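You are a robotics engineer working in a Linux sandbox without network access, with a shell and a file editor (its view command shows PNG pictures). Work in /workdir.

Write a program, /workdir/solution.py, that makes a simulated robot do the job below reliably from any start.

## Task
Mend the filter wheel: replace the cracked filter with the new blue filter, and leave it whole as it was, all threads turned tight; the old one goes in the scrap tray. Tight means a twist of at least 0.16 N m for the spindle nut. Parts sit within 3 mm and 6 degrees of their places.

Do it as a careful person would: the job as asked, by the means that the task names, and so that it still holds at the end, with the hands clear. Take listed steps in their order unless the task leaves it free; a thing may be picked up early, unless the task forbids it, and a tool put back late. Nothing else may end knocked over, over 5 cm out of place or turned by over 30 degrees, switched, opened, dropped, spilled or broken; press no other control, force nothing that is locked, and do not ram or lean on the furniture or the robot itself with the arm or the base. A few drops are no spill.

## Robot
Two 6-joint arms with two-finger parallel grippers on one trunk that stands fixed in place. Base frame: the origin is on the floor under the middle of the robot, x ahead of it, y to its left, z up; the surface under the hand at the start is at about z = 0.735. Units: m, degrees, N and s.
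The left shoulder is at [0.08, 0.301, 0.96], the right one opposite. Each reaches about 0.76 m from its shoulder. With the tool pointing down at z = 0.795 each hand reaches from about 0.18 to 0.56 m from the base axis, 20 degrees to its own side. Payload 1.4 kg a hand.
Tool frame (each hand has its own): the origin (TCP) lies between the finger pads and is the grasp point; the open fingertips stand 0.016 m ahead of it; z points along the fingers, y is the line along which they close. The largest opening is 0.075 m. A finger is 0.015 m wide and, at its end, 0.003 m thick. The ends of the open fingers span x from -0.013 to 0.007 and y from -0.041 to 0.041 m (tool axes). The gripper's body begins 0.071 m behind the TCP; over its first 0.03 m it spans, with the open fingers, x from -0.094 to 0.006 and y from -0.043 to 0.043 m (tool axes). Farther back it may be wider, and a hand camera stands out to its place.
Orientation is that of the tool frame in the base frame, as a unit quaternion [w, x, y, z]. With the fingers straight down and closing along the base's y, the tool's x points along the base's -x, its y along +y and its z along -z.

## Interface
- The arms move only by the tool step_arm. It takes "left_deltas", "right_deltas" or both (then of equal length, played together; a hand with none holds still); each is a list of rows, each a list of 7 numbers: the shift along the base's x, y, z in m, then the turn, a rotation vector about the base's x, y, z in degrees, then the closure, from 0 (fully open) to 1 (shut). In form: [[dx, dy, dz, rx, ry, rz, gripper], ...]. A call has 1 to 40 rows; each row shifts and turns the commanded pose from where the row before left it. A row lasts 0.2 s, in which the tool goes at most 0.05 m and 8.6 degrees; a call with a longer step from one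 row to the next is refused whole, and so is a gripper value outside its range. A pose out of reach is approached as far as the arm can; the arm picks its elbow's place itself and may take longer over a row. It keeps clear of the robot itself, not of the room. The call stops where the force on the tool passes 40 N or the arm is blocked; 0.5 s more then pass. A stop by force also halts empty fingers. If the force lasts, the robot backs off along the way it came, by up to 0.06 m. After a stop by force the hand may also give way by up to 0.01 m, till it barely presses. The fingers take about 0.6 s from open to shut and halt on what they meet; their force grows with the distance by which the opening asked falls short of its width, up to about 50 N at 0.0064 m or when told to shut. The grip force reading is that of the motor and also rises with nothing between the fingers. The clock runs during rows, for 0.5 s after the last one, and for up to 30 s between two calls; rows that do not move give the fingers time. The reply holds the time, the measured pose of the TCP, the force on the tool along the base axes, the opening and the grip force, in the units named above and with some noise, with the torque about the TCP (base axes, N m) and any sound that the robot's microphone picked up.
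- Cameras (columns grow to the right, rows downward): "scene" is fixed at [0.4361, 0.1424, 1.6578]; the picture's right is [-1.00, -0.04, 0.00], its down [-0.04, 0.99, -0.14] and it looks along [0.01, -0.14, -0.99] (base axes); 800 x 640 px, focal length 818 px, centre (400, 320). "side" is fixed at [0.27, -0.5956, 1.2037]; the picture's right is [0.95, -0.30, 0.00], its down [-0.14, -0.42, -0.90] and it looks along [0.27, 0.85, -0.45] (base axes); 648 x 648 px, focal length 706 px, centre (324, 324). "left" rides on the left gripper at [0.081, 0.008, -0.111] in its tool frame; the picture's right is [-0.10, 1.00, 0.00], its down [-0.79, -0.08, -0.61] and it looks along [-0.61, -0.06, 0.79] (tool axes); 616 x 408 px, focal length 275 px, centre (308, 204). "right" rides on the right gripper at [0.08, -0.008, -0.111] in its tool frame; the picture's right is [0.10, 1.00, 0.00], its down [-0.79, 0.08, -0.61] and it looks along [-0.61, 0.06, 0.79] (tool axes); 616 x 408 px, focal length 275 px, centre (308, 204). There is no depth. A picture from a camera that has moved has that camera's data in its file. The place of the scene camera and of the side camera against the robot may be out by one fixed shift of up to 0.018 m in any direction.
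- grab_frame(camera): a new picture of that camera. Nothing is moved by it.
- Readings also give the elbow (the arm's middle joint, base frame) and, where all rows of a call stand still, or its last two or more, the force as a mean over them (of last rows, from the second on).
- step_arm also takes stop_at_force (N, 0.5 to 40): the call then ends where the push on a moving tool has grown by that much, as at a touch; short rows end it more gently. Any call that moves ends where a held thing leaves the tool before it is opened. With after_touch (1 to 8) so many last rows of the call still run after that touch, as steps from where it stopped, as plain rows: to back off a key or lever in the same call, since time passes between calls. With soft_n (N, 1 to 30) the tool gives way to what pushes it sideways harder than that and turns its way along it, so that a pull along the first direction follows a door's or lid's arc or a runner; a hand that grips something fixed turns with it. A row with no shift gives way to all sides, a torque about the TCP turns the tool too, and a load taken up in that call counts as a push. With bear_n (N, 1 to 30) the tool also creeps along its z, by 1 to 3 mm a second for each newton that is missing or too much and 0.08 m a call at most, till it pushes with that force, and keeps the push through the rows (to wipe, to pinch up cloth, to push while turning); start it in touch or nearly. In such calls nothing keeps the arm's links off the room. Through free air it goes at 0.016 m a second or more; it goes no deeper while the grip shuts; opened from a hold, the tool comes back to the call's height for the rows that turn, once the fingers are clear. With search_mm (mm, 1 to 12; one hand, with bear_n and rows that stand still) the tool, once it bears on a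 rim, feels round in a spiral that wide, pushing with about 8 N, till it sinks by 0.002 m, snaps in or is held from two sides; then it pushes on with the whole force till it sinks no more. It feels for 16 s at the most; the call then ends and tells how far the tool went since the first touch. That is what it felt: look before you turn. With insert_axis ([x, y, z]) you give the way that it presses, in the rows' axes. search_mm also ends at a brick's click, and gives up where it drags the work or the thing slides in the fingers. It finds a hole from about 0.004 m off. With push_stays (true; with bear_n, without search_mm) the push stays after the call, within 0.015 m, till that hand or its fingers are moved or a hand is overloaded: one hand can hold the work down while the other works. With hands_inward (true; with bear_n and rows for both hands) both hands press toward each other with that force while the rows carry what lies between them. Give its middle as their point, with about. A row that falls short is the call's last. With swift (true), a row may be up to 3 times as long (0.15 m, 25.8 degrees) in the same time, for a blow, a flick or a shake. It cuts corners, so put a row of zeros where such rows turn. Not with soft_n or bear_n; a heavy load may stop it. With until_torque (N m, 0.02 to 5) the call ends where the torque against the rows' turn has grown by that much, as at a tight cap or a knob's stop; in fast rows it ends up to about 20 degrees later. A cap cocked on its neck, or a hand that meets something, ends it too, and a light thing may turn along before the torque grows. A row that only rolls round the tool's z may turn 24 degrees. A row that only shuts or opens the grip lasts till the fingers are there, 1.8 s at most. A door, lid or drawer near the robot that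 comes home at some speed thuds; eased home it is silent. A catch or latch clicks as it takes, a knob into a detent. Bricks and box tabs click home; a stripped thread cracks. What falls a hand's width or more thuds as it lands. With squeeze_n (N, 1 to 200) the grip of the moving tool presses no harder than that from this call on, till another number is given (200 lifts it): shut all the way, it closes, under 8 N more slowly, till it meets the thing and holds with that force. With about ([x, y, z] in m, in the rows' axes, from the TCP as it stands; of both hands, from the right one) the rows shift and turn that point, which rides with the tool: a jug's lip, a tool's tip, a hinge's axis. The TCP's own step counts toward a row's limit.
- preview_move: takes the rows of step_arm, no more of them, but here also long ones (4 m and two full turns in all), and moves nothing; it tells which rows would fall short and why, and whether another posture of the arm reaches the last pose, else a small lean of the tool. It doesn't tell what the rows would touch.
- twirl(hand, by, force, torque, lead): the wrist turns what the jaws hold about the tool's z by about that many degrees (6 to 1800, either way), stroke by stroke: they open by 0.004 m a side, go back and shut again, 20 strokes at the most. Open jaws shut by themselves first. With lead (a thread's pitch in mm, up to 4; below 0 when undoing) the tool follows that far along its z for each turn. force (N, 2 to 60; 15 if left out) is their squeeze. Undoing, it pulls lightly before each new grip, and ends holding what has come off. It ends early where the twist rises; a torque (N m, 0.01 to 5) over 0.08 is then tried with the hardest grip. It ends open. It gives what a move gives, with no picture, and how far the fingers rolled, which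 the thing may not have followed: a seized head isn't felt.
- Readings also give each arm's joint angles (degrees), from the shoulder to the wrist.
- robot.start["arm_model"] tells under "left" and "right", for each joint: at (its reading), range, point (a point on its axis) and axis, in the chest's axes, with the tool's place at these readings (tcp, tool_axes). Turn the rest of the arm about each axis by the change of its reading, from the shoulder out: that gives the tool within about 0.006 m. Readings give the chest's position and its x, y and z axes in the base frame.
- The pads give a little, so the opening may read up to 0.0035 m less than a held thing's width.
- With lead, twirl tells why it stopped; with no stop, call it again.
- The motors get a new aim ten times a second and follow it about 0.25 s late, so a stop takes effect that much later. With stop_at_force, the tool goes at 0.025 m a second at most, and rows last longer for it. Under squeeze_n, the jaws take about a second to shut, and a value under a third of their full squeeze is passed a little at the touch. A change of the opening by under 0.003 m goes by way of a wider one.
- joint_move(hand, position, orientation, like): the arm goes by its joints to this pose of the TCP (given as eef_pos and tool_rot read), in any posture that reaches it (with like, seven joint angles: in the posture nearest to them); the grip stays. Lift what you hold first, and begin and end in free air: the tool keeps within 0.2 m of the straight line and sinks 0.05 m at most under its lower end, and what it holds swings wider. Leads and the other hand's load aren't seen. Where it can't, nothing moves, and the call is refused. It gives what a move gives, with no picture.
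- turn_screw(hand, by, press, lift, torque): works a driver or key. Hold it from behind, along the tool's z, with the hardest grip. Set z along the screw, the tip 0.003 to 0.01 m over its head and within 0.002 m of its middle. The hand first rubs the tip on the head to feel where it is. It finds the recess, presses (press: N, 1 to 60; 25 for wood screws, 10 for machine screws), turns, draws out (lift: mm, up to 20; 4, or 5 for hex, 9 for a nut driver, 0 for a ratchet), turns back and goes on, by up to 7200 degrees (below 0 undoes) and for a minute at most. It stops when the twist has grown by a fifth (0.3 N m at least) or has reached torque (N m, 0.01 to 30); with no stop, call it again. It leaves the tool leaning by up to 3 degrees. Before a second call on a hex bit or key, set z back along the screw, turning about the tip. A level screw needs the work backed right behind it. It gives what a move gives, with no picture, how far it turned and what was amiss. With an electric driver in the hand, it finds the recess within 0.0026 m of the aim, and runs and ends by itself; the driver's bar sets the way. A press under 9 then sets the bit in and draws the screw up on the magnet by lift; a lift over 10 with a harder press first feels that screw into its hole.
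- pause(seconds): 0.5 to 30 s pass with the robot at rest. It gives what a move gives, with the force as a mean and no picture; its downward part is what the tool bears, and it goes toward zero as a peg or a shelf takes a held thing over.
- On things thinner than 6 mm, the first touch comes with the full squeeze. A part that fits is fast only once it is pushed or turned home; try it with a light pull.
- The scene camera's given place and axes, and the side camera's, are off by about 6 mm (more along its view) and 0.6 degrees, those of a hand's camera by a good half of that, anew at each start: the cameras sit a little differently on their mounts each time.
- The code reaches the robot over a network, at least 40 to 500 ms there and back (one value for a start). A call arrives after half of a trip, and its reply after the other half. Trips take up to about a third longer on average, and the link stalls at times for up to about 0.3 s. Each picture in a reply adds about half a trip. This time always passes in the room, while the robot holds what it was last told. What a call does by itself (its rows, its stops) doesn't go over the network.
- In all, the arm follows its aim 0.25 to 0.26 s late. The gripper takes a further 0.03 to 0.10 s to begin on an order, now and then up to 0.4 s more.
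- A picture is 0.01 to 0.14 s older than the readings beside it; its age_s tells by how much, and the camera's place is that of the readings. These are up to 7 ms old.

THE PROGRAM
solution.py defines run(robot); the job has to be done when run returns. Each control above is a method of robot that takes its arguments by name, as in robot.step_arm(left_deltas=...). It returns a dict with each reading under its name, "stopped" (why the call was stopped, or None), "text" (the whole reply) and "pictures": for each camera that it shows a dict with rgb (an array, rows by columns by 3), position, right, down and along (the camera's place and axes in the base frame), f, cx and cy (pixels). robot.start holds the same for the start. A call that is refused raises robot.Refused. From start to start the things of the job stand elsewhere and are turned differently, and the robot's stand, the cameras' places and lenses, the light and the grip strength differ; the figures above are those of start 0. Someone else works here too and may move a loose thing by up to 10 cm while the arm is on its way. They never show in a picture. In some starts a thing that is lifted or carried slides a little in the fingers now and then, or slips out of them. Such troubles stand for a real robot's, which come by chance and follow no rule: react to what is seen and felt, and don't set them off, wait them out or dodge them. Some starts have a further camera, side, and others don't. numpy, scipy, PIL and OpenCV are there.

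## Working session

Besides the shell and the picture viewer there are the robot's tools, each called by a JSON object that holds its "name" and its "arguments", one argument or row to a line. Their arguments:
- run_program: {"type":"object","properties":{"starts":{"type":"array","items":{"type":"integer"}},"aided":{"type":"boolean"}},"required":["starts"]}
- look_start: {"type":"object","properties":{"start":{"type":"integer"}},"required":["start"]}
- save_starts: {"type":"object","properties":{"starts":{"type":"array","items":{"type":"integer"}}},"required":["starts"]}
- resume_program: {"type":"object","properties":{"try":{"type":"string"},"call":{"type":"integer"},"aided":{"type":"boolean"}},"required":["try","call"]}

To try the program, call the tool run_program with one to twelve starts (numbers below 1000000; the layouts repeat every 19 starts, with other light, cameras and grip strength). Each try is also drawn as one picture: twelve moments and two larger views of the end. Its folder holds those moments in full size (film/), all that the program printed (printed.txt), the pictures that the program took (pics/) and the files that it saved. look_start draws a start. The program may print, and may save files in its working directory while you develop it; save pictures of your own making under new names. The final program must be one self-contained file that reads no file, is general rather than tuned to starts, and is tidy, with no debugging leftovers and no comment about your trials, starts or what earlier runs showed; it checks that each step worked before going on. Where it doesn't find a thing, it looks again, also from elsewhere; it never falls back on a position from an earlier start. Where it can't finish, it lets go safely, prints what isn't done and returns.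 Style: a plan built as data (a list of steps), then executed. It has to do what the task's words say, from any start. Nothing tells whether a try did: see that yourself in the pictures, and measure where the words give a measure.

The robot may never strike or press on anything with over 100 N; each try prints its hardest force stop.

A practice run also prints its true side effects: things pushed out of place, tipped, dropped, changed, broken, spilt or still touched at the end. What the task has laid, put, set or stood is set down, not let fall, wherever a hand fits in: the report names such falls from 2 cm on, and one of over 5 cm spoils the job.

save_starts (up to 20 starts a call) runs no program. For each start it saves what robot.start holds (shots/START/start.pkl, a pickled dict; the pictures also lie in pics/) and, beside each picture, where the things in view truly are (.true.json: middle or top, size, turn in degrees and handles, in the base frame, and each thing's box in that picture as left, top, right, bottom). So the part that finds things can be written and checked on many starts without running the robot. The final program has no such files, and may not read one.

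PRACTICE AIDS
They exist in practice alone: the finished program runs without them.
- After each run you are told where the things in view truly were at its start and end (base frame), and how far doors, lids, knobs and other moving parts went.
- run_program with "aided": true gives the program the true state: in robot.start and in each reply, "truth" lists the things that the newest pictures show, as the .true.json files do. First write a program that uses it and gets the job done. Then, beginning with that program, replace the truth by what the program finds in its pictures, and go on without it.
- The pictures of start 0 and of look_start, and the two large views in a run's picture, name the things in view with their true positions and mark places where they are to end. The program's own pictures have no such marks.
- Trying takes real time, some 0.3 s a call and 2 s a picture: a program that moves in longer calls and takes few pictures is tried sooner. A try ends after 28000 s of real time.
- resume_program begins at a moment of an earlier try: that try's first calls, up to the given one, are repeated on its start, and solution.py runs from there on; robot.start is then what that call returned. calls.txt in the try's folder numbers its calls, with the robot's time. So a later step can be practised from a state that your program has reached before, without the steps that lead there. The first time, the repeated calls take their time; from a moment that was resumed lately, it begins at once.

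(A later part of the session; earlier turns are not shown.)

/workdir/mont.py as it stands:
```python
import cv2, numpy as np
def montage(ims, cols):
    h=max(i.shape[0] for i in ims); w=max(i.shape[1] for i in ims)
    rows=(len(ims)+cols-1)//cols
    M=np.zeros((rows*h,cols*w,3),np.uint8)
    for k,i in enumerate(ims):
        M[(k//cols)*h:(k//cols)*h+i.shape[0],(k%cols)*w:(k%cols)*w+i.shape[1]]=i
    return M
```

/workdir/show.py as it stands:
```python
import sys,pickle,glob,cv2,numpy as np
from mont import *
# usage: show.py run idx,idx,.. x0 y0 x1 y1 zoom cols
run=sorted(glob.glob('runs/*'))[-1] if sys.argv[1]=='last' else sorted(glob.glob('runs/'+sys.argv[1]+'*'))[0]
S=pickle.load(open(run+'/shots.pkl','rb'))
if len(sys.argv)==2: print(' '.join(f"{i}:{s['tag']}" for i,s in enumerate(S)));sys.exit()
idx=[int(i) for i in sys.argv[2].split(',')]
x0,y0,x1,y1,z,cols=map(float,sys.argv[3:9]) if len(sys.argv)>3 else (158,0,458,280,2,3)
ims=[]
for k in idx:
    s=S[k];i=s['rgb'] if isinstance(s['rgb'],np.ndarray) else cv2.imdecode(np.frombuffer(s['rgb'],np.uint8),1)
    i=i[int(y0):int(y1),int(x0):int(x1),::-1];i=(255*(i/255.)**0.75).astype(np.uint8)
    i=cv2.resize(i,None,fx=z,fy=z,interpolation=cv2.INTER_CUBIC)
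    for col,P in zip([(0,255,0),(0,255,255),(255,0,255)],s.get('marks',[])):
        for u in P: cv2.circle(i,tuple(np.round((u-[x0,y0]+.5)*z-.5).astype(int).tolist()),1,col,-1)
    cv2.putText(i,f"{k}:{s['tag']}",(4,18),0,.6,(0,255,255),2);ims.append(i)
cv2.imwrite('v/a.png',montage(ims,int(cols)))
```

```bash
cd /workdir; sed -n 20,75p runs/033_start24/log.txt | cut -c1-210; python3 show.py 033_start24 5,6,7,8 0 0 616 408 1.4 2
```

```text
       near share0.96 n218 d[-0.3   0.08  1.04] turn[0.13 0.12 0.01]
       scrap tray share0.73 n88 tries2 at[ 0.54 -0.13  0.73]
       new filter share0.78 n63 tries2 at[0.74 0.1  0.74]
STEP 1 unscrew spindle nut call 16 real 17s
  17 t23 l jaws n1 cmd[0. 0. 0.] got[-0.6  -0.2  -0.35] at[-247.25  241.46  245.24] y-0 l0 F[1.3 0.7 0.8] Mz0.04 w39.8
  18 t27 l travel n15 cmd[ 245.78 -234.25  -84.3 ] got[ 244.79 -239.8   -82.88] at[ -2.46   1.67 162.36] y-60 l21 F[ 6.3 -0.3  0.9] Mz0.01 w39.8
  19 look#5 left close_in
       near NONE
       module share0.93 n214 tries2 d[-22.53   2.5  -17.85] turn[ 0.5   3.37 -0.14]
       fit locate_seated share0.10 n10 d[0.63 0.28 0.51] turn[-0.21  0.22  0.  ]
  20 look#6 left close_in
       near NONE
       module share0.95 n224 tries2 d[-16.47   1.11 -11.62] turn[ 0.36  2.6  -0.11]
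       fit locate_seated share0.19 n18 d[-0.71 -0.21 -3.09] turn[ 0.29 -0.63 -0.01]
PRINT unscrew spindle nut: the spindle nut is not where it was
  21 t31 l travel n15 cmd[-244.33  234.61   86.65] got[-241.45  238.39   85.02] at[-243.92  240.06  247.38] y-1 l1 F[-1.4  0.4 -2.8] Mz-0.03 w39.8
  22 look#7 scene pictures
       near share0.96 n218 d[-0.12  0.03  0.36] turn[0.04 0.06 0.01]
       fit locate_seated share0.75 n73 d[-0.57  0.49 -5.78] turn[-0.59 -0.95 -0.  ]
       fit locate_seated share0.75 n73 d[-0.26  0.4  -3.05] turn[-0.55 -0.68 -0.  ]
       fit locate_seated share0.75 n73 d[-0.89  0.55 -8.55] turn[-0.64 -1.15 -0.  ]
       fit locate_seated share0.75 n73 d[ -1.12   0.61 -10.59] turn[-0.67 -1.33 -0.  ]
  23 t32 l jaws n1 cmd[0. 0. 0.] got[-0.32  0.41 -0.04] at[-244.24  240.47  247.34] y-1 l1 F[-0.9  0.5 -0.6] Mz0.02 w39.8
  24 t36 l travel n15 cmd[ 242.79 -233.45  -85.88] got[ 240.81 -236.66  -79.72] at[ -3.43   3.81 167.61] y-59 l22 F[0.5 0.8 1.2] Mz0.03 w39.8
  25 look#8 left close_in
       near NONE
       module share0.94 n224 tries2 d[-11.07   0.18  -8.55] turn[ 0.18  1.66 -0.18]
       near share0.85 n40 d[-0.09  1.28  0.65] turn[-0.54  0.21  0.14]
       fit locate_seated share0.86 n82 d[0.07 0.31 0.36] turn[0.1  0.15 0.  ]
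  26 t38 l close_in n5 cmd[ -5.06  -1.99 -34.23] got[ -3.63  -2.9  -36.4 ] at[ -0.6    1.41 139.46] y-60 l22 F[-6.6  1.9 -0.1] Mz0.03 w39.8
  27 look#9 left close_in
       near NONE
       module share0.97 n267 tries2 d[10.76 -3.01  7.12] turn[-0.64 -1.55  0.06]
       near NONE
       fit locate_seated share0.24 n23 d[-1.81 -0.67 -2.85] turn[ 0.84 -1.43 -0.02]
  28 look#10 left close_in
       near NONE
       module share0.97 n268 tries2 d[10.77 -3.02  7.13] turn[-0.65 -1.54  0.05]
       near NONE
       fit locate_seated share0.19 n18 d[-1.77 -0.66 -2.75] turn[ 0.98 -1.44 -0.02]
PRINT unscrew spindle nut: the spindle nut is not where it was
  29 t39 l jaws n1 cmd[0. 0. 0.] got[-0.1  -0.17 -0.32] at[ -0.7    1.23 139.14] y-60 l23 F[-4.   0.1 -1.1] Mz0.02 w47.7
  30 t41 l recover n5 cmd[ 0.67 -0.21 20.82] got[ 1.48  0.12 20.28] at[  0.78   1.36 159.42] y-60 l22 F[ 0.2 -0.4 -1.4] Mz0.01 w47.7
  31 t44 l travel n15 cmd[-232.87  243.5   102.69] got[-247.24  239.41   85.93] at[-246.46  240.76  245.35] y-0 l0 F[1.8 1.7 0.5] Mz0.02 w47.7
  32 look#11 scene pictures
       near share0.96 n218 d[-0.05  0.01  0.15] turn[ 0.01  0.02 -0.  ]
       fit locate_seated share0.76 n74 d[-0.58  0.5  -5.86] turn[-0.6  -0.95  0.  ]
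       fit locate_seated share0.75 n73 d[-0.27  0.43 -3.14] turn[-0.55 -0.7  -0.  ]
       fit locate_seated share0.76 n74 d[-0.89  0.57 -8.62] turn[-0.64 -1.17 -0.  ]
       fit locate_seated share0.76 n74 d[ -1.12   0.63 -10.67] turn[-0.68 -1.35 -0.  ]
  33 t46 l jaws n1 cmd[0. 0. 0.] got[-0.92 -0.81  0.47] at[-247.38  239.96  245.82] y-0 l0 F[-0.4 -0.2 -0.5] Mz-0.03 w39.8
  34 t49 l travel n15 cmd[ 231.76 -241.35  -97.19] got[ 246.05 -236.28  -80.42] at[ -1.33   3.68 165.39] y-60 l21 F[ 3.3 -0.5  0.8] Mz0.03 w39.8
  35 look#12 left close_in
       near share0.87 n40 d[-7.16  0.58 -5.74] turn[-0.16  0.33  0.25]
       fit locate_seated share0.85 n81 d[ 0.65  0.28 -0.24] turn[ 0.15  0.67 -0.  ]
  36 t51 l close_in n4 cmd[ -5.9   -0.45 -29.37] got[ -5.57  -1.96 -31.76] at[ -1.81   0.94 138.38] y-60 l23 F[ 3.2 -0.6 -0.9] Mz-0.01 w39.8
```

View /workdir/v/a.png

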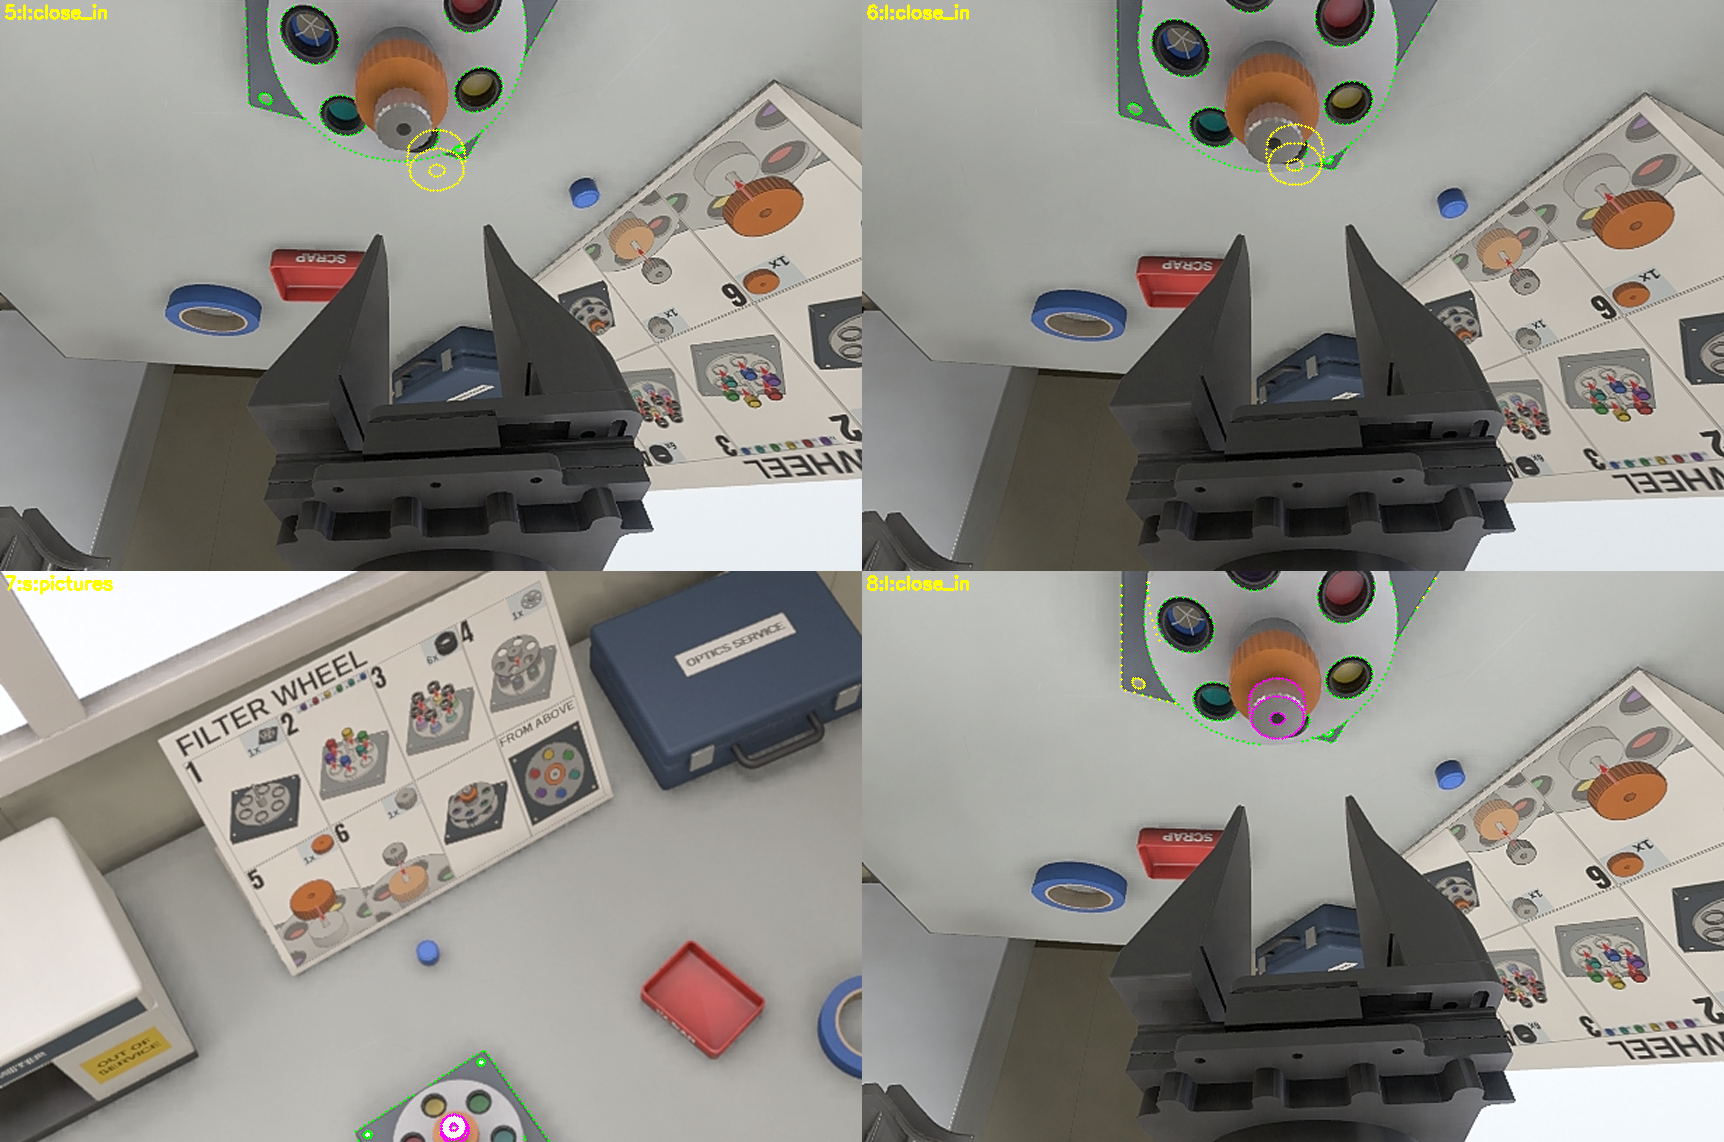

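```bash
cd /workdir; ls; wc -l src/*.py; cat src/a_geom.py src/c_kin.py
```

```text
__pycache__
ba.py
build.sh
crop.py
e.py
ed.py
f1.py
f2.py
f3.py
f4.py
f5.py
f6.py
f7.py
fails.py
fing.pkl
fing.py
fit1.py
fit2.py
gcol.py
handfit.py
kin.py
lg.sh
lib.py
mg.py
mont.py
nb.py
off.py
old
ortho.py
p1.py
p2.py
pics
runs
shots
show.py
slides.py
solution.py
src
st.sh
start0
t.py
t2.py
t3.py
t4.py
t5.py
t6.py
tab.py
trk.py
v
x_break.py
x_drag.py
x_far.py
x_lay.py
x_osc.py
z.py
   99 src/a_geom.py
  345 src/b_vision.py
   88 src/c_kin.py
   65 src/d_shapes.py
  122 src/dev.py
  210 src/e_things.py
   13 src/exp.py
  149 src/f_arm.py
  222 src/g_scene.py
  662 src/h_job.py
 1975 total
from dataclasses import dataclass
from functools import cached_property
from itertools import islice, product

import cv2
import numpy as np
from scipy.spatial.transform import Rotation

inv = np.linalg.inv
norm = np.linalg.norm
MM = 0.001
UP = np.array([0.0, 0.0, 1.0])
TABLE = 0.735
CELL = 0.01
GRID = np.mgrid[0.12:0.92:CELL, -0.56:0.68:CELL]
BENCH = np.c_[GRID.reshape(2, -1).T, np.full(GRID[0].size, TABLE)]


# ---------------------------------------------------------------- poses

def pose(rot=None, at=(0, 0, 0)):
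    matrix = np.eye(4)
    if rot is not None:
        matrix[:3, :3] = rot
    matrix[:3, 3] = at
    return matrix


def turn(vector):
    """Rotation matrix of a rotation vector in degrees."""
    return Rotation.from_rotvec(np.array(vector, float), degrees=True).as_matrix()


def turn_of(rot):
    return Rotation.from_matrix(rot).as_rotvec(degrees=True)


def spun(degrees):
    return pose(turn(UP * degrees))


def shift(x=0.0, y=0.0, z=0.0):
    return pose(at=(x, y, z))


def raised(frame, height):
    return shift(z=height) @ frame


def levelled(frame, z):
    """The same spot and heading, upright at height z."""
    return pose(turn(UP * heading(frame[:3, 0])), (*frame[:2, 3], z))


def between(start, end, count):
    """`count` evenly spaced poses that lead from `start` to `end`."""
    spin, way = turn_of(end[:3, :3] @ start[:3, :3].T), end[:3, 3] - start[:3, 3]
    return [pose(turn(spin * share) @ start[:3, :3], start[:3, 3] + way * share)
            for share in np.arange(1, count + 1) / count]


def apart(one, other):
    """Level distance between two poses."""
    return norm(one[:2, 3] - other[:2, 3])


def angle_between(one, other):
    return norm(turn_of(one[:3, :3] @ other[:3, :3].T))


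def tilt_of(frame):
    return np.degrees(np.arccos(np.clip(frame[2, 2], -1, 1)))


def carry(frame, points):
    return np.asarray(points) @ frame[:3, :3].T + frame[:3, 3]


def heading(vector):
    return np.degrees(np.arctan2(vector[1], vector[0]))


def wrap(degrees, period=360.0):
    return (degrees + period / 2) % period - period / 2


def unit(vectors):
    return vectors / np.maximum(norm(vectors, axis=-1, keepdims=True), 1e-12)


def tool_turn(yaw, lean):
    """Fingers down, leaning out by `lean` towards the heading `yaw`."""
    return turn(UP * yaw) @ turn([0, -lean, 0]) @ np.diag([-1.0, 1.0, -1.0])




def yaw_of(tool):
    return heading(np.cross(tool[:3, 1], UP))
# ---------------------------------------------------------------- reach

ARM_FOOT = {"left": np.array([0.06, 0.3, 0.96]), "right": np.array([0.06, -0.3, 0.96])}
UPPER_ARM, FOREARM, FOREARM_KINK = 0.264, 0.2523, 13.76


def joint_slack(side, tool):
    """Degrees left to the nearest joint limit at this tool pose; negative out of reach.
    A nearly straight elbow counts as a limit, since the readings go astray there."""
    wrist = carry(tool, WRIST) - ARM_FOOT[side]
    out = unit(wrist * (1, 1, 0))
    across = np.cross(UP, out)
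    fingers = tool[:3, 2]
    link = unit(fingers - (fingers @ across) * across)
    reach = wrist - 0.074 * link - 0.02 * out
    span = norm(reach)
    if span >= UPPER_ARM + FOREARM:
        return -1000 * (span - UPPER_ARM - FOREARM) - 10
    elbow = np.arccos((span ** 2 - UPPER_ARM ** 2 - FOREARM ** 2) / (2 * UPPER_ARM * FOREARM))
    shoulder = (np.arctan2(reach @ out, reach[2])
                - np.arctan2(FOREARM * np.sin(elbow), UPPER_ARM + FOREARM * np.cos(elbow)))
    pitch = np.degrees(np.arctan2(link @ out, link[2]) - shoulder - elbow) - FOREARM_KINK
    roll = np.degrees(np.arccos(np.clip(tool[:3, 0] @ np.cross(across, link), -1, 1)))
    return min(88 - abs(wrap(pitch)), 118 - roll, (np.degrees(elbow) - 18) / 2, 161 - np.degrees(elbow))


def joint_lines(side, tool):
    """A point on each joint's axis, and that axis, from the shoulder to the wrist."""
    foot, fingers = ARM_FOOT[side], tool[:3, 2]
    wrist = carry(tool, WRIST)
    out = unit((wrist - foot) * (1, 1, 0))
    across = np.cross(UP, out)
    link = unit(fingers - (fingers @ across) * across)
    shoulder, knuckle = foot + 0.02 * out, wrist - 0.074 * link
    span = min(norm(knuckle - shoulder), UPPER_ARM + FOREARM - 1e-6)
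    line = unit(knuckle - shoulder)
    along = (span ** 2 + UPPER_ARM ** 2 - FOREARM ** 2) / (2 * span)
    elbow = shoulder + along * line + np.sqrt(UPPER_ARM ** 2 - along ** 2) * np.cross(line, across)
    return [(foot, UP), (shoulder, across), (elbow, across), (knuckle, across),
            (wrist, np.cross(across, link)), (wrist, fingers)]


class Calibration:
    """Where the tool truly is, given its reading: joint offsets and sag, fitted to
    sightings of the module, plus what the newest sighting left unexplained."""

    NOISE = np.array([0.15] * 3 + [0.7 * MM] * 3)

    def __init__(self, side):
        self.side = side
        self.sightings = []
        self.weights = np.zeros(self.effects(pose(tool_turn(0, 0), ARM_FOOT[side] + (0.3, 0, 0))).shape[1])
        self.rest = np.zeros(6)

    def effects(self, reading):
        at, mass = reading[:3, 3], carry(reading, (-0.04, 0, -0.12))
        lines = joint_lines(self.side, reading)
        screws = [np.r_[axis, np.radians(np.cross(axis, at - point))] for point, axis in lines]
        sags = [4 * screw * (np.cross(UP, mass - point) @ axis)
                for screw, (point, axis) in zip(screws[1:5], lines[1:5])]
        shifts = [np.r_[0, 0, 0, axis] for axis in np.diag([20, 20, 8]) * MM]
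        mount = [np.r_[0, 0, 0, 0.4 * MM * axis] for axis in reading[:3, :3].T]
        return np.array([2.5 * screw for screw in screws] + sags + shifts + mount).T

    def learn(self, reading, truth, doubt):
        """Take in a sighting; `doubt` is its covariance, as turns and shifts of the tool."""
        error = np.r_[turn_of(truth[:3, :3] @ reading[:3, :3].T), truth[:3, 3] - reading[:3, 3]]
        effects, noise = self.effects(reading), np.diag(self.NOISE ** 2)
        scale = inv(np.linalg.cholesky(noise + doubt))
        self.sightings.append((reading[:3, 3], reading[:3, 2], scale @ effects, scale @ error))
        alike = [sum(norm(at - a) < 0.02 and norm(way - w) < 0.1 for a, w, _, _ in self.sightings)
                 for at, way, _, _ in self.sightings]
        rows = np.vstack([s[2] / np.sqrt(n) for s, n in zip(self.sightings, alike)])
        values = np.concatenate([s[3] / np.sqrt(n) for s, n in zip(self.sightings, alike)])
        self.weights = np.linalg.solve(rows.T @ rows + np.eye(rows.shape[1]), rows.T @ values)
        self.rest = noise @ np.linalg.solve(noise + doubt, error - effects @ self.weights)

    def truth(self, reading):
        error = self.effects(reading) @ self.weights + self.rest
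        return pose(turn(error[:3]) @ reading[:3, :3], reading[:3, 3] + error[3:])

    def reading(self, truth):
        reading = truth
        for _ in range(4):
            reading = reading @ inv(self.truth(reading)) @ truth
        return reading
```

```bash
cd /workdir; cat src/f_arm.py src/e_things.py
```

```text
# ---------------------------------------------------------------- cameras and arms

class Mishap(Exception):
    """A step went wrong in a way that another attempt may mend."""


class FixedCamera:
    def __init__(self, robot, name):
        self.robot, self.name, self.camera = robot, name, None

    @property
    def aligned(self):
        return self.camera is not None

    def faces(self, view, place):
        return True

    def look(self):
        return View(self.robot.grab_frame(camera=self.name)["pictures"][self.name], self.camera)

    def align(self, view, fit, place):
        self.camera = view.camera = place @ inv(fit.place) @ view.camera


class Arm:
    """One arm with its hand and camera. All poses are true ones, not readings."""

    def __init__(self, robot, side):
        self.robot, self.side = robot, side
        self.calibration = Calibration(side)
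        self.mount = None
        self.closure = 0.0
        self.load = None
        self.home = pose(tool_turn(0, 0), (0.27, 0.42 if side == "left" else -0.42, 0.98))
        self.note(robot.start)

    def note(self, reply):
        w, x, y, z = reply[self.side + "_tool_rot"]
        self.reading = pose(Rotation.from_quat([x, y, z, w]).as_matrix(), reply[self.side + "_eef_pos"])
        self.opening = reply[self.side + "_grip_width"]
        self.twist = reply[self.side + "_wrist_torque"][2]
        self.stopped = reply.get("stopped")

    @property
    def place(self):
        return self.calibration.truth(self.reading)

    @property
    def aligned(self):
        return len(self.calibration.sightings) >= 3

    def slack(self, tool):
        return joint_slack(self.side, tool @ inv(self.calibration.truth(tool)) @ tool)

    def within_reach(self, tool):
        """This pose, leaning further out if the arm needs that to get there."""
        across = np.cross(unit((tool[:3, 3] - ARM_FOOT[self.side]) * (1, 1, 0)), UP)
        options = (pose(turn(across * more) @ tool[:3, :3], tool[:3, 3]) for more in range(0, 45, 3))
        return next((option for option in options if self.slack(option) > 4), tool)

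    def send(self, rows, **options):
        rows = [[float(value) for value in (*row, self.closure)] for row in rows]
        self.note(self.robot.step_arm(**{self.side + "_deltas": rows}, **options))
        if self.load and self.opening < (self.load.grip.width - 7) * MM:
            part, self.load = self.load, None
            part.put_at(part.place)
            part.lost = part.fallen = True
            raise Mishap(f"the {part.name} slipped out of the fingers")

    def follow(self, poses, **options):
        """Change the command by as much as these poses differ from one to the next."""
        readings = [self.calibration.reading(place) for place in poses]
        self.send([(*(b[:3, 3] - a[:3, 3]), *turn_of(b[:3, :3] @ a[:3, :3].T))
                   for a, b in zip(readings, readings[1:])], **options)

    def move(self, goal, pace=0.025, **options):
        """Go straight to a pose, `pace` metres a row."""
        start = self.place
        rows = max(norm(goal[:3, 3] - start[:3, 3]) / pace, angle_between(goal, start) / 7)
        self.follow([start] + between(start, goal, min(int(rows) + 1, 40)), **options)
        if self.stopped:
            raise Mishap(f"the {self.side} arm was stopped: {self.stopped}")

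    def circle(self, axis, degrees, pitch=0.0, pace=7.5, **options):
        """Turn about an upright axis, `pace` degrees a row, following a thread of this pitch."""
        start = self.place
        self.follow([raised(axis @ spun(angle) @ inv(axis) @ start, pitch * angle / 360)
                     for angle in np.linspace(0, degrees, 1 + int(np.ceil(abs(degrees) / pace)))], **options)

    def feel(self, distance, stride=2 * MM, limit=2.2 * MM):
        """Go straight up (or down, if negative) in short strides, as long as the hand keeps up.
        Takes back what it fell behind by, and tells whether it got all the way."""
        count = int(np.ceil(abs(distance) / stride))
        stride, aim, lag = distance / count, self.place, 0.0
        for _ in range(count):
            before = self.place[2, 3]
            self.follow([aim, raised(aim, stride)])
            aim = raised(aim, stride)
            lag = max(0.0, 0.9 * lag + abs(stride) - np.sign(stride) * (self.place[2, 3] - before))
            if lag > limit or self.stopped:
                self.follow([aim, raised(aim, -np.sign(stride) * lag)])
                return False
        return True

    def jiggle(self, axis, press=2.5 * MM, sway=2.4 * MM):
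        """Press down lightly while swaying and twisting about an axis; tells whether the hand sank."""
        start = self.place
        path = [pose(at=turn(UP * angle / 8) @ (sway * np.sin(np.radians(angle)), 0, -press))
                @ axis @ spun(2.5 * np.sin(np.radians(angle / 2))) @ inv(axis) @ start
                for angle in np.linspace(0, 1440, 39)]
        self.follow([start] + path)
        sunk = start[2, 3] - self.place[2, 3]
        self.follow([start, raised(start, max(0, press - sunk))])
        return sunk > 0.55 * press

    def jaws(self, opening, **options):
        self.closure = float(np.clip(1 - opening / FULL_OPENING, 0, 1))
        self.send([np.zeros(6)], **options)

    def picture(self):
        return self.robot.grab_frame(camera=self.side)["pictures"][self.side]

    def find_camera(self):
        """Learn how the camera sits on the hand, from the fingers in its picture."""
        shots = []
        for opening in (0.03, 0.075):
            self.jaws(opening)
            shots.append((self.picture(), self.opening))
        self.mount = find_mount(self.side, shots)
        return self.mount is not None

    def faces(self, view, place):
        """Whether a place is seen well: from close by, or from high up and not at the picture's margin."""
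        central = abs(view.project(place[:3, 3] + 0.03 * UP) - view.centre) < (125, 170)
        return apart(self.place, place) < 0.07 or central.all() and self.place[2, 3] > TABLE + 0.14

    def look(self):
        view = View(self.picture(), self.place @ self.mount)
        mask_fingers(view, self.place, self.opening)
        return view

    def align(self, view, fit, place):
        """Learn from a landmark that stands at `place` but was seen as `fit`."""
        spread = np.kron(np.eye(2), place[:3, :3])
        spread[3:, :3] = np.radians(np.cross(place[:3, :3].T, self.place[:3, 3] - place[:3, 3]).T)
        self.calibration.learn(self.reading, place @ inv(fit.place) @ self.place, 2 * spread @ fit.doubt @ spread.T)
        view.camera = self.place @ self.mount


# ---------------------------------------------------------------- the things, and finding them

@dataclass
class Berth:
    """A pose that rides on a base: the module, the tray, a hand, or the table (None).
    In a `keyed` one, a part that is not round has to keep to its heading."""
    base: object
    local: np.ndarray
    keyed: bool = False

    @property
    def place(self):
        return self.local if self.base is None else self.base.place @ self.local


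@dataclass
class Grip:
    """How a part is held: the fingertips' height over its foot, the opening on the way to it,
    the width that it reads (all mm), and the squeeze (N)."""
    tips: float
    opening: float
    width: float
    squeeze: float


@dataclass(eq=False)
class Posture:
    """A way to rest. A part's place is always the upright frame on its footprint, and `rest` is its
    own frame in that one. `waist`: how high the pads hold it if it has tumbled (mm)."""
    shape: Shape
    rest: np.ndarray
    period: float = 0
    waist: float = None


@dataclass(eq=False)
class Thing:
    """Sizes in mm. `period`: the turn after which it looks the same again, 0 if it is round.
    `seat`: its height in the module. `lead_in`: how far over the seat it meets its guide.
    `glass`: the least and the most colour that its glass shows."""
    name: str
    shape: Shape
    radius: float
    height: float
    tint: object
    period: float = 0
    grip: Grip = None
    seat: float = 0
    lead_in: float = 0
    glass: tuple = None
    at: Berth = None
    lost: bool = True
    fallen: bool = False

    def __post_init__(self):
        self.postures = [Posture(self.shape, np.eye(4), self.period)]
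        self.rest_in(self.postures[0])

    def may_tumble(self, all_round, waist, reversible=False):
        """Add the postures on its side, with its top along x, and on its head."""
        lying = shift(-waist * MM, 0, self.radius * MM) @ pose(turn((0, 90, 0)))
        bulk = drum(self.radius, 0, 2 * self.radius)
        self.postures.append(Posture(Tumbled(all_round, lying, bulk), lying, 180, self.radius))
        if not reversible:
            inverted, bulk = pose(turn((0, 180, 0)), UP * self.height * MM), drum(self.radius, 0, self.height)
            self.postures.append(Posture(Tumbled(all_round, inverted, bulk), inverted, 0, 10.5))

    def rest_in(self, posture):
        self.posture, self.shape, self.body, self.period = posture, posture.shape, posture.shape, posture.period

    @property
    def upright(self):
        return self.posture is self.postures[0]

    @property
    def lying(self):
        return not self.upright and self.period > 0

    @property
    def place(self):
        return self.at.place

    @property
    def base(self):
        return self.at and self.at.base

    def put_at(self, place, base=None):
        self.at = Berth(base, place if base is None else inv(base.place) @ place)
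        self.lost = False

    def mask(self, view):
        return self.tint(*np.moveaxis(view.colours, 2, 0)) & ~view.table


def coloured(wanted, tolerance):
    return lambda hue, saturation, value: (abs(wrap(hue - wanted)) < tolerance) & (saturation > 0.28)


def shaded(darkest, brightest):
    return lambda hue, saturation, value: ((darkest < value) & (value < brightest)
                                           & (saturation * value < 0.25))


def make_things():
    blue, filter_grip = coloured(220, 25), Grip(8.5, 34, 23.6, 24)
    things = {thing.name: thing for thing in (
        Thing("module", SHUT_MODULE, 88, 62, shaded(0, 9), 180),
        Thing("scrap tray", TRAY, 48, 25, coloured(0, 14), 180),
        Thing("new filter", FILTER, 12.5, 18, blue, 0, filter_grip, 32, 5, (0.2, 1)),
        Thing("cracked filter", FILTER, 12.5, 18, blue, 0, filter_grip, 32, 5, (0, 0.3)),
        Thing("baffle ring", RING, 16, 17, shaded(0, 0.45), 0, Grip(3, 40, 30.6, 24), 43, 7),
        Thing("wheel cover", COVER, 64, 20, shaded(0.3, 9), 60, Grip(7, 55, 36.7, 25), 56, 47),
        Thing("belt pulley", PULLEY, 22.5, 14, coloured(24, 14), 0, Grip(3.5, 62, 43.0, 24), 76, 27),
        Thing("spindle nut", NUT, 13, 18, shaded(0.35, 9), 0, Grip(3, 40, 24.7, 30), 96, 7))}
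    things["new filter"].may_tumble(FILTER_ALL_ROUND, 11)
    things["cracked filter"].may_tumble(FILTER_ALL_ROUND, 11, reversible=True)
    things["baffle ring"].may_tumble(RING_ALL_ROUND, 10.5)
    things["belt pulley"].may_tumble(PULLEY_ALL_ROUND, 10.5, reversible=True)
    things["spindle nut"].may_tumble(NUT_ALL_ROUND, 12.5)
    return things


def tint_share(view, thing, feet):
    """How much of the thing's colour shows where it would stand, for each of these feet."""
    mask = thing.mask(view)
    return np.mean([view.coverage(mask, feet + UP * high * thing.height * MM, wide * thing.radius * MM)
                    for wide, high in ((0.4, 0.5), (0.9, 0.15), (0.8, 0.9))], 0)


def looks_like(view, thing, place):
    """Whether the thing's colours show at this place. Glass, which may glare, is judged only in a new place."""
    anew = thing.glass and (thing.at is None or apart(place, thing.place) > 0.02)
    glass = glass_colour(view, carry(place, UP * thing.height * MM)) if anew else None
    return (tint_share(view, thing, place[None, :3, 3])[0] > 0.25
            and (glass is None or thing.glass[0] <= glass <= thing.glass[1]))


def likely_spots(view, thing, count=4):
    """Spots with the thing's colour on them and bare table round them, the likeliest first."""
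    radius = thing.radius * MM
    around = view.coverage(view.table, BENCH, 1.4 * radius + 0.02)
    score = tint_share(view, thing, BENCH) * np.minimum(around + 0.5, 2.5 * around).clip(0, 1)
    for _ in range(count):
        if score.max() < 0.25:
            return
        near = norm(BENCH - BENCH[score.argmax()], axis=1) < 1.5 * radius + CELL
        yield np.average(BENCH[near], 0, np.maximum(score[near] - 0.8 * score.max(), 0))
        score[near] = 0


def find_near(view, shape, place, spread, others):
    """Fit a shape that is a few millimetres from `place` at most; None if it is not there."""
    fits = [track(view, shape, place, spread, others, (4, 3, 2, 2), start)
            for start in comb(view, shape, place, 6 * MM, others=others) + [place]]
    best = max(fits, key=lambda fit: fit.share)
    return best if best.share > 0.55 and best.count > 30 else None


def search(view, thing, spread, others=(), accept=lambda fit: True):
    """Fit a thing that stands on the table: near its last place first, then anywhere."""
    def guesses():
        span, half = 0.011 + 0.3 * thing.radius * MM, thing.period / 2
        facing = np.eye(4)
        if thing.at:
            facing = levelled(thing.place, TABLE if thing.lost else thing.place[2, 3])
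            yield 0.72, facing
            for place in comb(view, thing.shape, facing, span, (0, -4, 4) if half else (0,), others):
                yield 0.5 if thing.grip and not thing.lost else 0.62, place
        for spot in likely_spots(view, thing):
            yaws = np.arange(-half, half, 4) if half else (0,)
            for place in comb(view, thing.shape, pose(facing[:3, :3], spot), span, yaws, others)[:4]:
                yield 0.62, place

    for least, guess in guesses():
        fit = track(view, thing.shape, guess, spread, others)
        for enough, height in ((0.8, spread[5]), (least, spread[5] + 3 * MM)):
            if 0.35 < fit.share <= enough:
                fit = track(view, thing.shape, guess, (*spread[:5], height), others, (8, 6, 5, 4, 3, 2, 2), fit.place)
        if fit.share > least and fit.count > 12 + thing.radius and accept(fit) and looks_like(view, thing, fit.place):
            return fit
    return None


def hunt(view, part, feet, span, others):
    """Guesses (posture, place) at a fallen part near any of these feet: the likeliest few of each posture."""
    feet = feet[tint_share(view, part, feet) > 0.1]
    for posture in part.postures:
        yaws = range(0, 360, 15) if posture.waist and posture.period else range(0, posture.period or 1, 4)
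        found = [slide(view, posture.shape, pose(turn(UP * yaw), foot), span, others) for foot in feet for yaw in yaws]
        for score, place in sorted(found, key=lambda pair: -pair[0])[:3 + len(yaws) // 6]:
            if score:
                yield posture, place


def grooved(view, centre):
    """Whether the thin dark ring that marks a filter's upper face shows round this point."""
    rings = np.multiply.outer(np.arange(8, 11.6, 0.25) * MM, circle(1, 0, spacing=0.17)[0])
    level = np.log(view.sample(view.project(centre + rings), view.rgb.astype(np.float32)).mean(2) + 9)
    return np.median((np.minimum(level[:-8], level[8:]) - level[4:-4]).max(0)) > 0.02


def glass_colour(view, centre):
    """Strength of the colour seen through a small level disc; None if the picture lacks it."""
    pixels = view.project(centre + np.vstack([circle(radius * MM, 0)[0] for radius in (1.5, 3, 4)]))
    if not view.shows(pixels).all():
        return None
    hue, saturation, _ = view.sample(pixels[None], view.colours, fast=True)[0].T
    return abs((saturation * np.exp(1j * np.radians(hue))).mean())
```

```bash
cd /workdir; cat src/g_scene.py
```

```text
# ---------------------------------------------------------------- what is where

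# How far a fit may stray from its guess: three turns (degrees), three shifts (m).
ANY_WAY = (4, 4, 4, 20 * MM, 20 * MM, 20 * MM)
EXPECTED = (0.4, 0.4, 0.4, 3 * MM, 3 * MM, 1.5 * MM)
ON_TABLE = (0.5, 0.5, 5, 10 * MM, 10 * MM, 1 * MM)
FALLEN = (3, 3, 8, 6 * MM, 6 * MM, 3 * MM)
ON_AXIS = (0.7, 0.7, 2, 0.4 * MM, 0.4 * MM, 2 * MM)
JUST_GRIPPED = (0.3, 0.4, 2, 1.5 * MM, 1.5 * MM, 1 * MM)
STEADY = (0.2, 0.2, 0.5, 0.4 * MM, 0.4 * MM, 0.3 * MM)
SLID = (0.3, 3, 2, 3 * MM, 0.7 * MM, 3 * MM)

CLUTTER_HEIGHT = 0.045
CLASH, TOLERABLE = 100, 250


class Scene:
    """The things and the bare table, kept up to date from pictures. The module is the landmark
    by which every camera is set right."""

    def __init__(self):
        self.things = make_things()
        self.module, self.tray = self.things["module"], self.things["scrap tray"]
        self.bare = np.zeros(len(BENCH), bool)
        self.slot = None

    def seat_of(self, part):
        spot = SLOTS[self.slot] if part.seat < self.things["wheel cover"].seat else (0, 0)
        return Berth(self.module, shift(*np.multiply((*spot, part.seat), MM)), keyed=True)

    def assume_whole(self, slot):
        self.slot, self.module.body = slot, open_module(slot)
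        for part in self.things.values():
            if part.grip and part.name != "new filter":
                part.put_at(self.seat_of(part).place, self.module)
        nut = self.things["spindle nut"]
        nut.put_at(raised(nut.place, -THREAD), self.module)

    def others(self, thing):
        return [other for other in self.things.values() if other is not thing and not other.lost]

    def screens(self, thing):
        """What may hide a thing's edges."""
        return [(other.body, other.place) for other in self.others(thing)]

    def sight_module(self, view, aligned):
        """Fit the module. Where the camera is known well, its fixed parts alone count."""
        module, screens = self.module, self.screens(self.module)
        expected = aligned and not module.lost
        if expected and (fit := find_near(view, module.body, module.place, EXPECTED, screens)):
            return fit
        shut = self.slot is None or self.things["wheel cover"].base is module
        module.shape = SHUT_MODULE if shut else module.body
        fit = search(view, module, ANY_WAY, () if shut else screens)
        if fit and (module.lost or aligned and apart(fit.place, module.place) > 0.015):
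            if expected and (abs(fit.place[2, 3] - TABLE) > 0.007 or tilt_of(fit.place) > 1.5):
                return None
            module.put_at(levelled(fit.place, TABLE))
        elif fit and expected:
            return find_near(view, module.body, fit.place, ANY_WAY, screens)
        return fit

    def observe(self, camera):
        """A new picture. If the module shows in it, it sets the camera right (`view.sure`)."""
        view, fit = camera.look(), None
        if self.module.lost or camera.faces(view, self.module.place):
            fit = self.sight_module(view, camera.aligned)
        if fit:
            camera.align(view, fit, self.module.place)
        view.sure = fit is not None
        return view

    def map_table(self, view):
        self.bare |= view.coverage(view.table, BENCH, 2 * MM) > 0.9

    def locate(self, view, thing):
        """Bring a thing's place up to date; tells whether the picture shows it."""
        if not thing.lost:
            return (self.locate_seated if thing.base is self.module else self.locate_loose)(view, thing)
        return bool(thing.grip and thing.at) and self.locate_seated(view, thing) or self.locate_loose(view, thing)

    def locate_seated(self, view, part):
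        guesses, seat = [part.place], self.seat_of(part).place
        if part.lost:
            upright = pose(levelled(part.place, 0)[:3, :3], seat[:3, 3])
            guesses = [raised(upright, height * MM) for height in (0, -4, 4, part.lead_in)]
        fits = [(track(view, part.shape, guess, ON_AXIS, self.screens(part)), guess) for guess in guesses]
        fit, guess = max(fits, key=lambda pair: pair[0].share)
        clear = fit.share > (0.65 if part.lost else 0.5)
        likely = fit.share > 0.3 and looks_like(view, part, fit.place)
        shows = clear and likely and view.sure if part.lost else clear or likely
        if shows and clear and view.sure:
            part.put_at(raised(guess, fit.place[2, 3] - guess[2, 3]), self.module)
        return shows

    def locate_loose(self, view, thing):
        def unclaimed(fit):
            if thing.fallen and apart(fit.place, thing.place) < 0.015:
                return True
            return all(apart(fit.place, other.place) > 0.8 * other.radius * MM for other in self.others(thing)
                       if not isinstance(other.base, Arm) and self.tray not in (thing, other, thing.base)
                       or other is self.module)

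        fit = search(view, thing, ON_TABLE, self.screens(thing), unclaimed)
        if fit:
            place, ray = fit.place, fit.place[:3, 3] - view.eye
            if thing is self.tray or norm(ray) > 0.25 and not thing.fallen:
                place = pose(at=ray * (TABLE - place[2, 3]) / ray[2]) @ place
            self.settle(thing, place)
        return fit is not None

    def settle(self, thing, place):
        binned = thing.grip and not self.tray.lost and in_tray(self.tray.place, place)
        thing.put_at(levelled(place, place[2, 3]), self.tray if binned else None)

    def ledges(self, part, spots):
        """These spots, each put on top of what is under it."""
        drums = self.obstacles(part)[0]
        under = norm(spots[:, None, :2] - drums[:, :2], axis=2) < drums[:, 2]
        on_plate = (abs(carry(inv(self.module.place), spots)[:, :2]) < 0.08).all(1)
        return np.c_[spots[:, :2], np.maximum((under * drums[:, 3]).max(1), TABLE + 0.0205 * on_plate)]

    def is_new(self, spot, part):
        """Whether a spot was bare before, and no other thing has been put there."""
        return (self.bare[norm(BENCH - spot, axis=1) < 0.016].mean() > 0.4
                and all(norm(spot[:2] - other.place[:2, 3]) > other.radius * MM for other in self.others(part)))

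    def identify(self, views, part, spot, span):
        """Tell a fallen part's posture and place from close pictures of a spot; False if it is not there."""
        line, screens = np.arange(-span, span + MM, 0.02), self.screens(part)
        feet = self.ledges(part, spot + np.stack(np.meshgrid(line, line, 0), -1).reshape(-1, 3))
        best, found = 0.5, None
        for posture, guess in (guess for view in views for guess in hunt(view, part, feet, 0.014, screens)):
            fits = [track(view, posture.shape, slide(view, posture.shape, guess, 7 * MM, screens)[1], FALLEN, screens)
                    for view in views]
            expected = not part.lost and posture is part.posture and (
                not part.lying or angle_between(guess, part.place) < 45)
            merit = sum(fit.count for fit in fits) / (15 + sum(fit.count / max(fit.share, 0.01) for fit in fits))
            if merit + 0.08 * expected > best and all(
                    tint_share(view, part, fit.place[None, :3, 3])[0] > 0.25 for view, fit in zip(views, fits)):
                best, found = merit + 0.08 * expected, (posture, fits)
        part.lost = found is None
        if found:
            posture, fits = found
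            part.rest_in(posture)
            self.settle(part, fits[-1].place)
            if part is self.things["new filter"] and not part.lying:
                faces = [carry(fit.place, UP * part.height * MM) for fit in fits]
                part.rest_in(part.postures[0 if any(map(grooved, views, faces)) else -1])
        return not part.lost

    def room(self, ignoring=None):
        """For each cell of the table, the distance to the nearest thing or unseen place."""
        bare = np.pad(self.bare.reshape(GRID.shape[1:]).astype(np.uint8), 1)
        room = CELL * cv2.distanceTransform(bare, cv2.DIST_L2, 5)[1:-1, 1:-1].ravel() + 0.015
        for thing in self.others(ignoring):
            if not isinstance(thing.base, Arm):
                outer = (1.3 if thing.period == 180 else 1) * thing.radius * MM
                room = np.minimum(room, norm(BENCH[:, :2] - thing.place[:2, 3], axis=1) - outer)
        return room

    def obstacles(self, ignoring=None):
        """Drums (x, y, radius, top) of the known things, and of whatever else is on the table."""
        known, unknown = [], ~self.bare
        for thing in self.things.values():
            if thing.lost or isinstance(thing.base, Arm):
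                continue
            unknown &= norm(BENCH[:, :2] - thing.place[:2, 3], axis=1) > 1.3 * thing.radius * MM + 0.025
            if thing is not ignoring:
                solids = thing.body.solids
                tops = carry(thing.place, solids[:, [0, 1, 4]])
                known.append(np.c_[tops[:, :2], solids[:, 2], tops[:, 2]])
        rest = BENCH[unknown]
        return np.vstack(known), np.c_[rest[:, :2], np.full(len(rest), 0.003), rest[:, 2] + CLUTTER_HEIGHT]


def in_tray(tray, place):
    return (abs((inv(tray) @ place)[:2, 3]) < (0.05, 0.037)).all()


def gaps(points, drums, within=0.03):
    """How near the points come to each of the drums that are close at all."""
    points = points[points[:, 2] < drums[:, 3].max(initial=0) + within]
    if not len(points):
        return np.zeros(0)
    margin = drums[:, 2:3] + within
    drums = drums[((drums[:, :2] > points[:, :2].min(0) - margin)
                   & (drums[:, :2] < points[:, :2].max(0) + margin)).all(1)]
    level = norm(points[:, None, :2] - drums[:, :2], axis=2) - drums[:, 2]
    return np.maximum(level, points[:, None, 2] - drums[:, 3]).min(0)


def grasp(part, place, yaw, lean):
    """The tool pose that holds a part resting at `place`; one that lies is held across its axis."""
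    if part.lying:
        yaw = yaw + wrap(heading(place[:3, 0]) - yaw, 180)
    rot = tool_turn(yaw, lean)
    if not part.upright:
        return pose(rot, place[:3, 3] + UP * part.posture.waist * MM - rot @ PAD)
    ahead = np.clip((lean - 28) / 5, -4, 2.5)
    tips = place[:3, 3] + turn(UP * yaw) @ (ahead * MM, 0, part.grip.tips * MM)
    return pose(rot, tips - rot @ (FINGER[2] * (1, 0, 1)))


def clear_of_trunk(tool):
    return carry(tool, [WRIST, LENS])[:, 0].min() > 0.185


def awkwardness(arm, tool, part, obstacles, headroom):
    """What speaks against working at this pose: little reach left, and things close by."""
    slack = min(arm.slack(tool), arm.slack(raised(tool, headroom)) + 3)
    if slack < 0 or abs(yaw_of(tool)) > 90 + 10 * part.lying or not clear_of_trunk(tool):
        return np.inf
    points = carry(tool, np.vstack([hand_points(gap * MM) for gap in (part.grip.opening, part.grip.width)]))
    known, unknown = (gaps(points, drums) for drums in obstacles)
    clash = max(5 - slack, -0.5 - known.min(initial=1) / MM)
    crowding = (np.clip(1 - np.sort(known)[:6] / 0.012, 0, 1) ** 2).sum()
    crowding += 4 * np.clip(1 - unknown.min(initial=1) / 0.012, 0, 1)
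    aside = abs(wrap(yaw_of(tool) - heading(tool[:3, 3] - ARM_FOOT[arm.side])))
    return (CLASH + 40 * clash if clash > 0 else 0) + 2 * crowding + max(0, 14 - slack) / 4 + (aside / 70) ** 2
```

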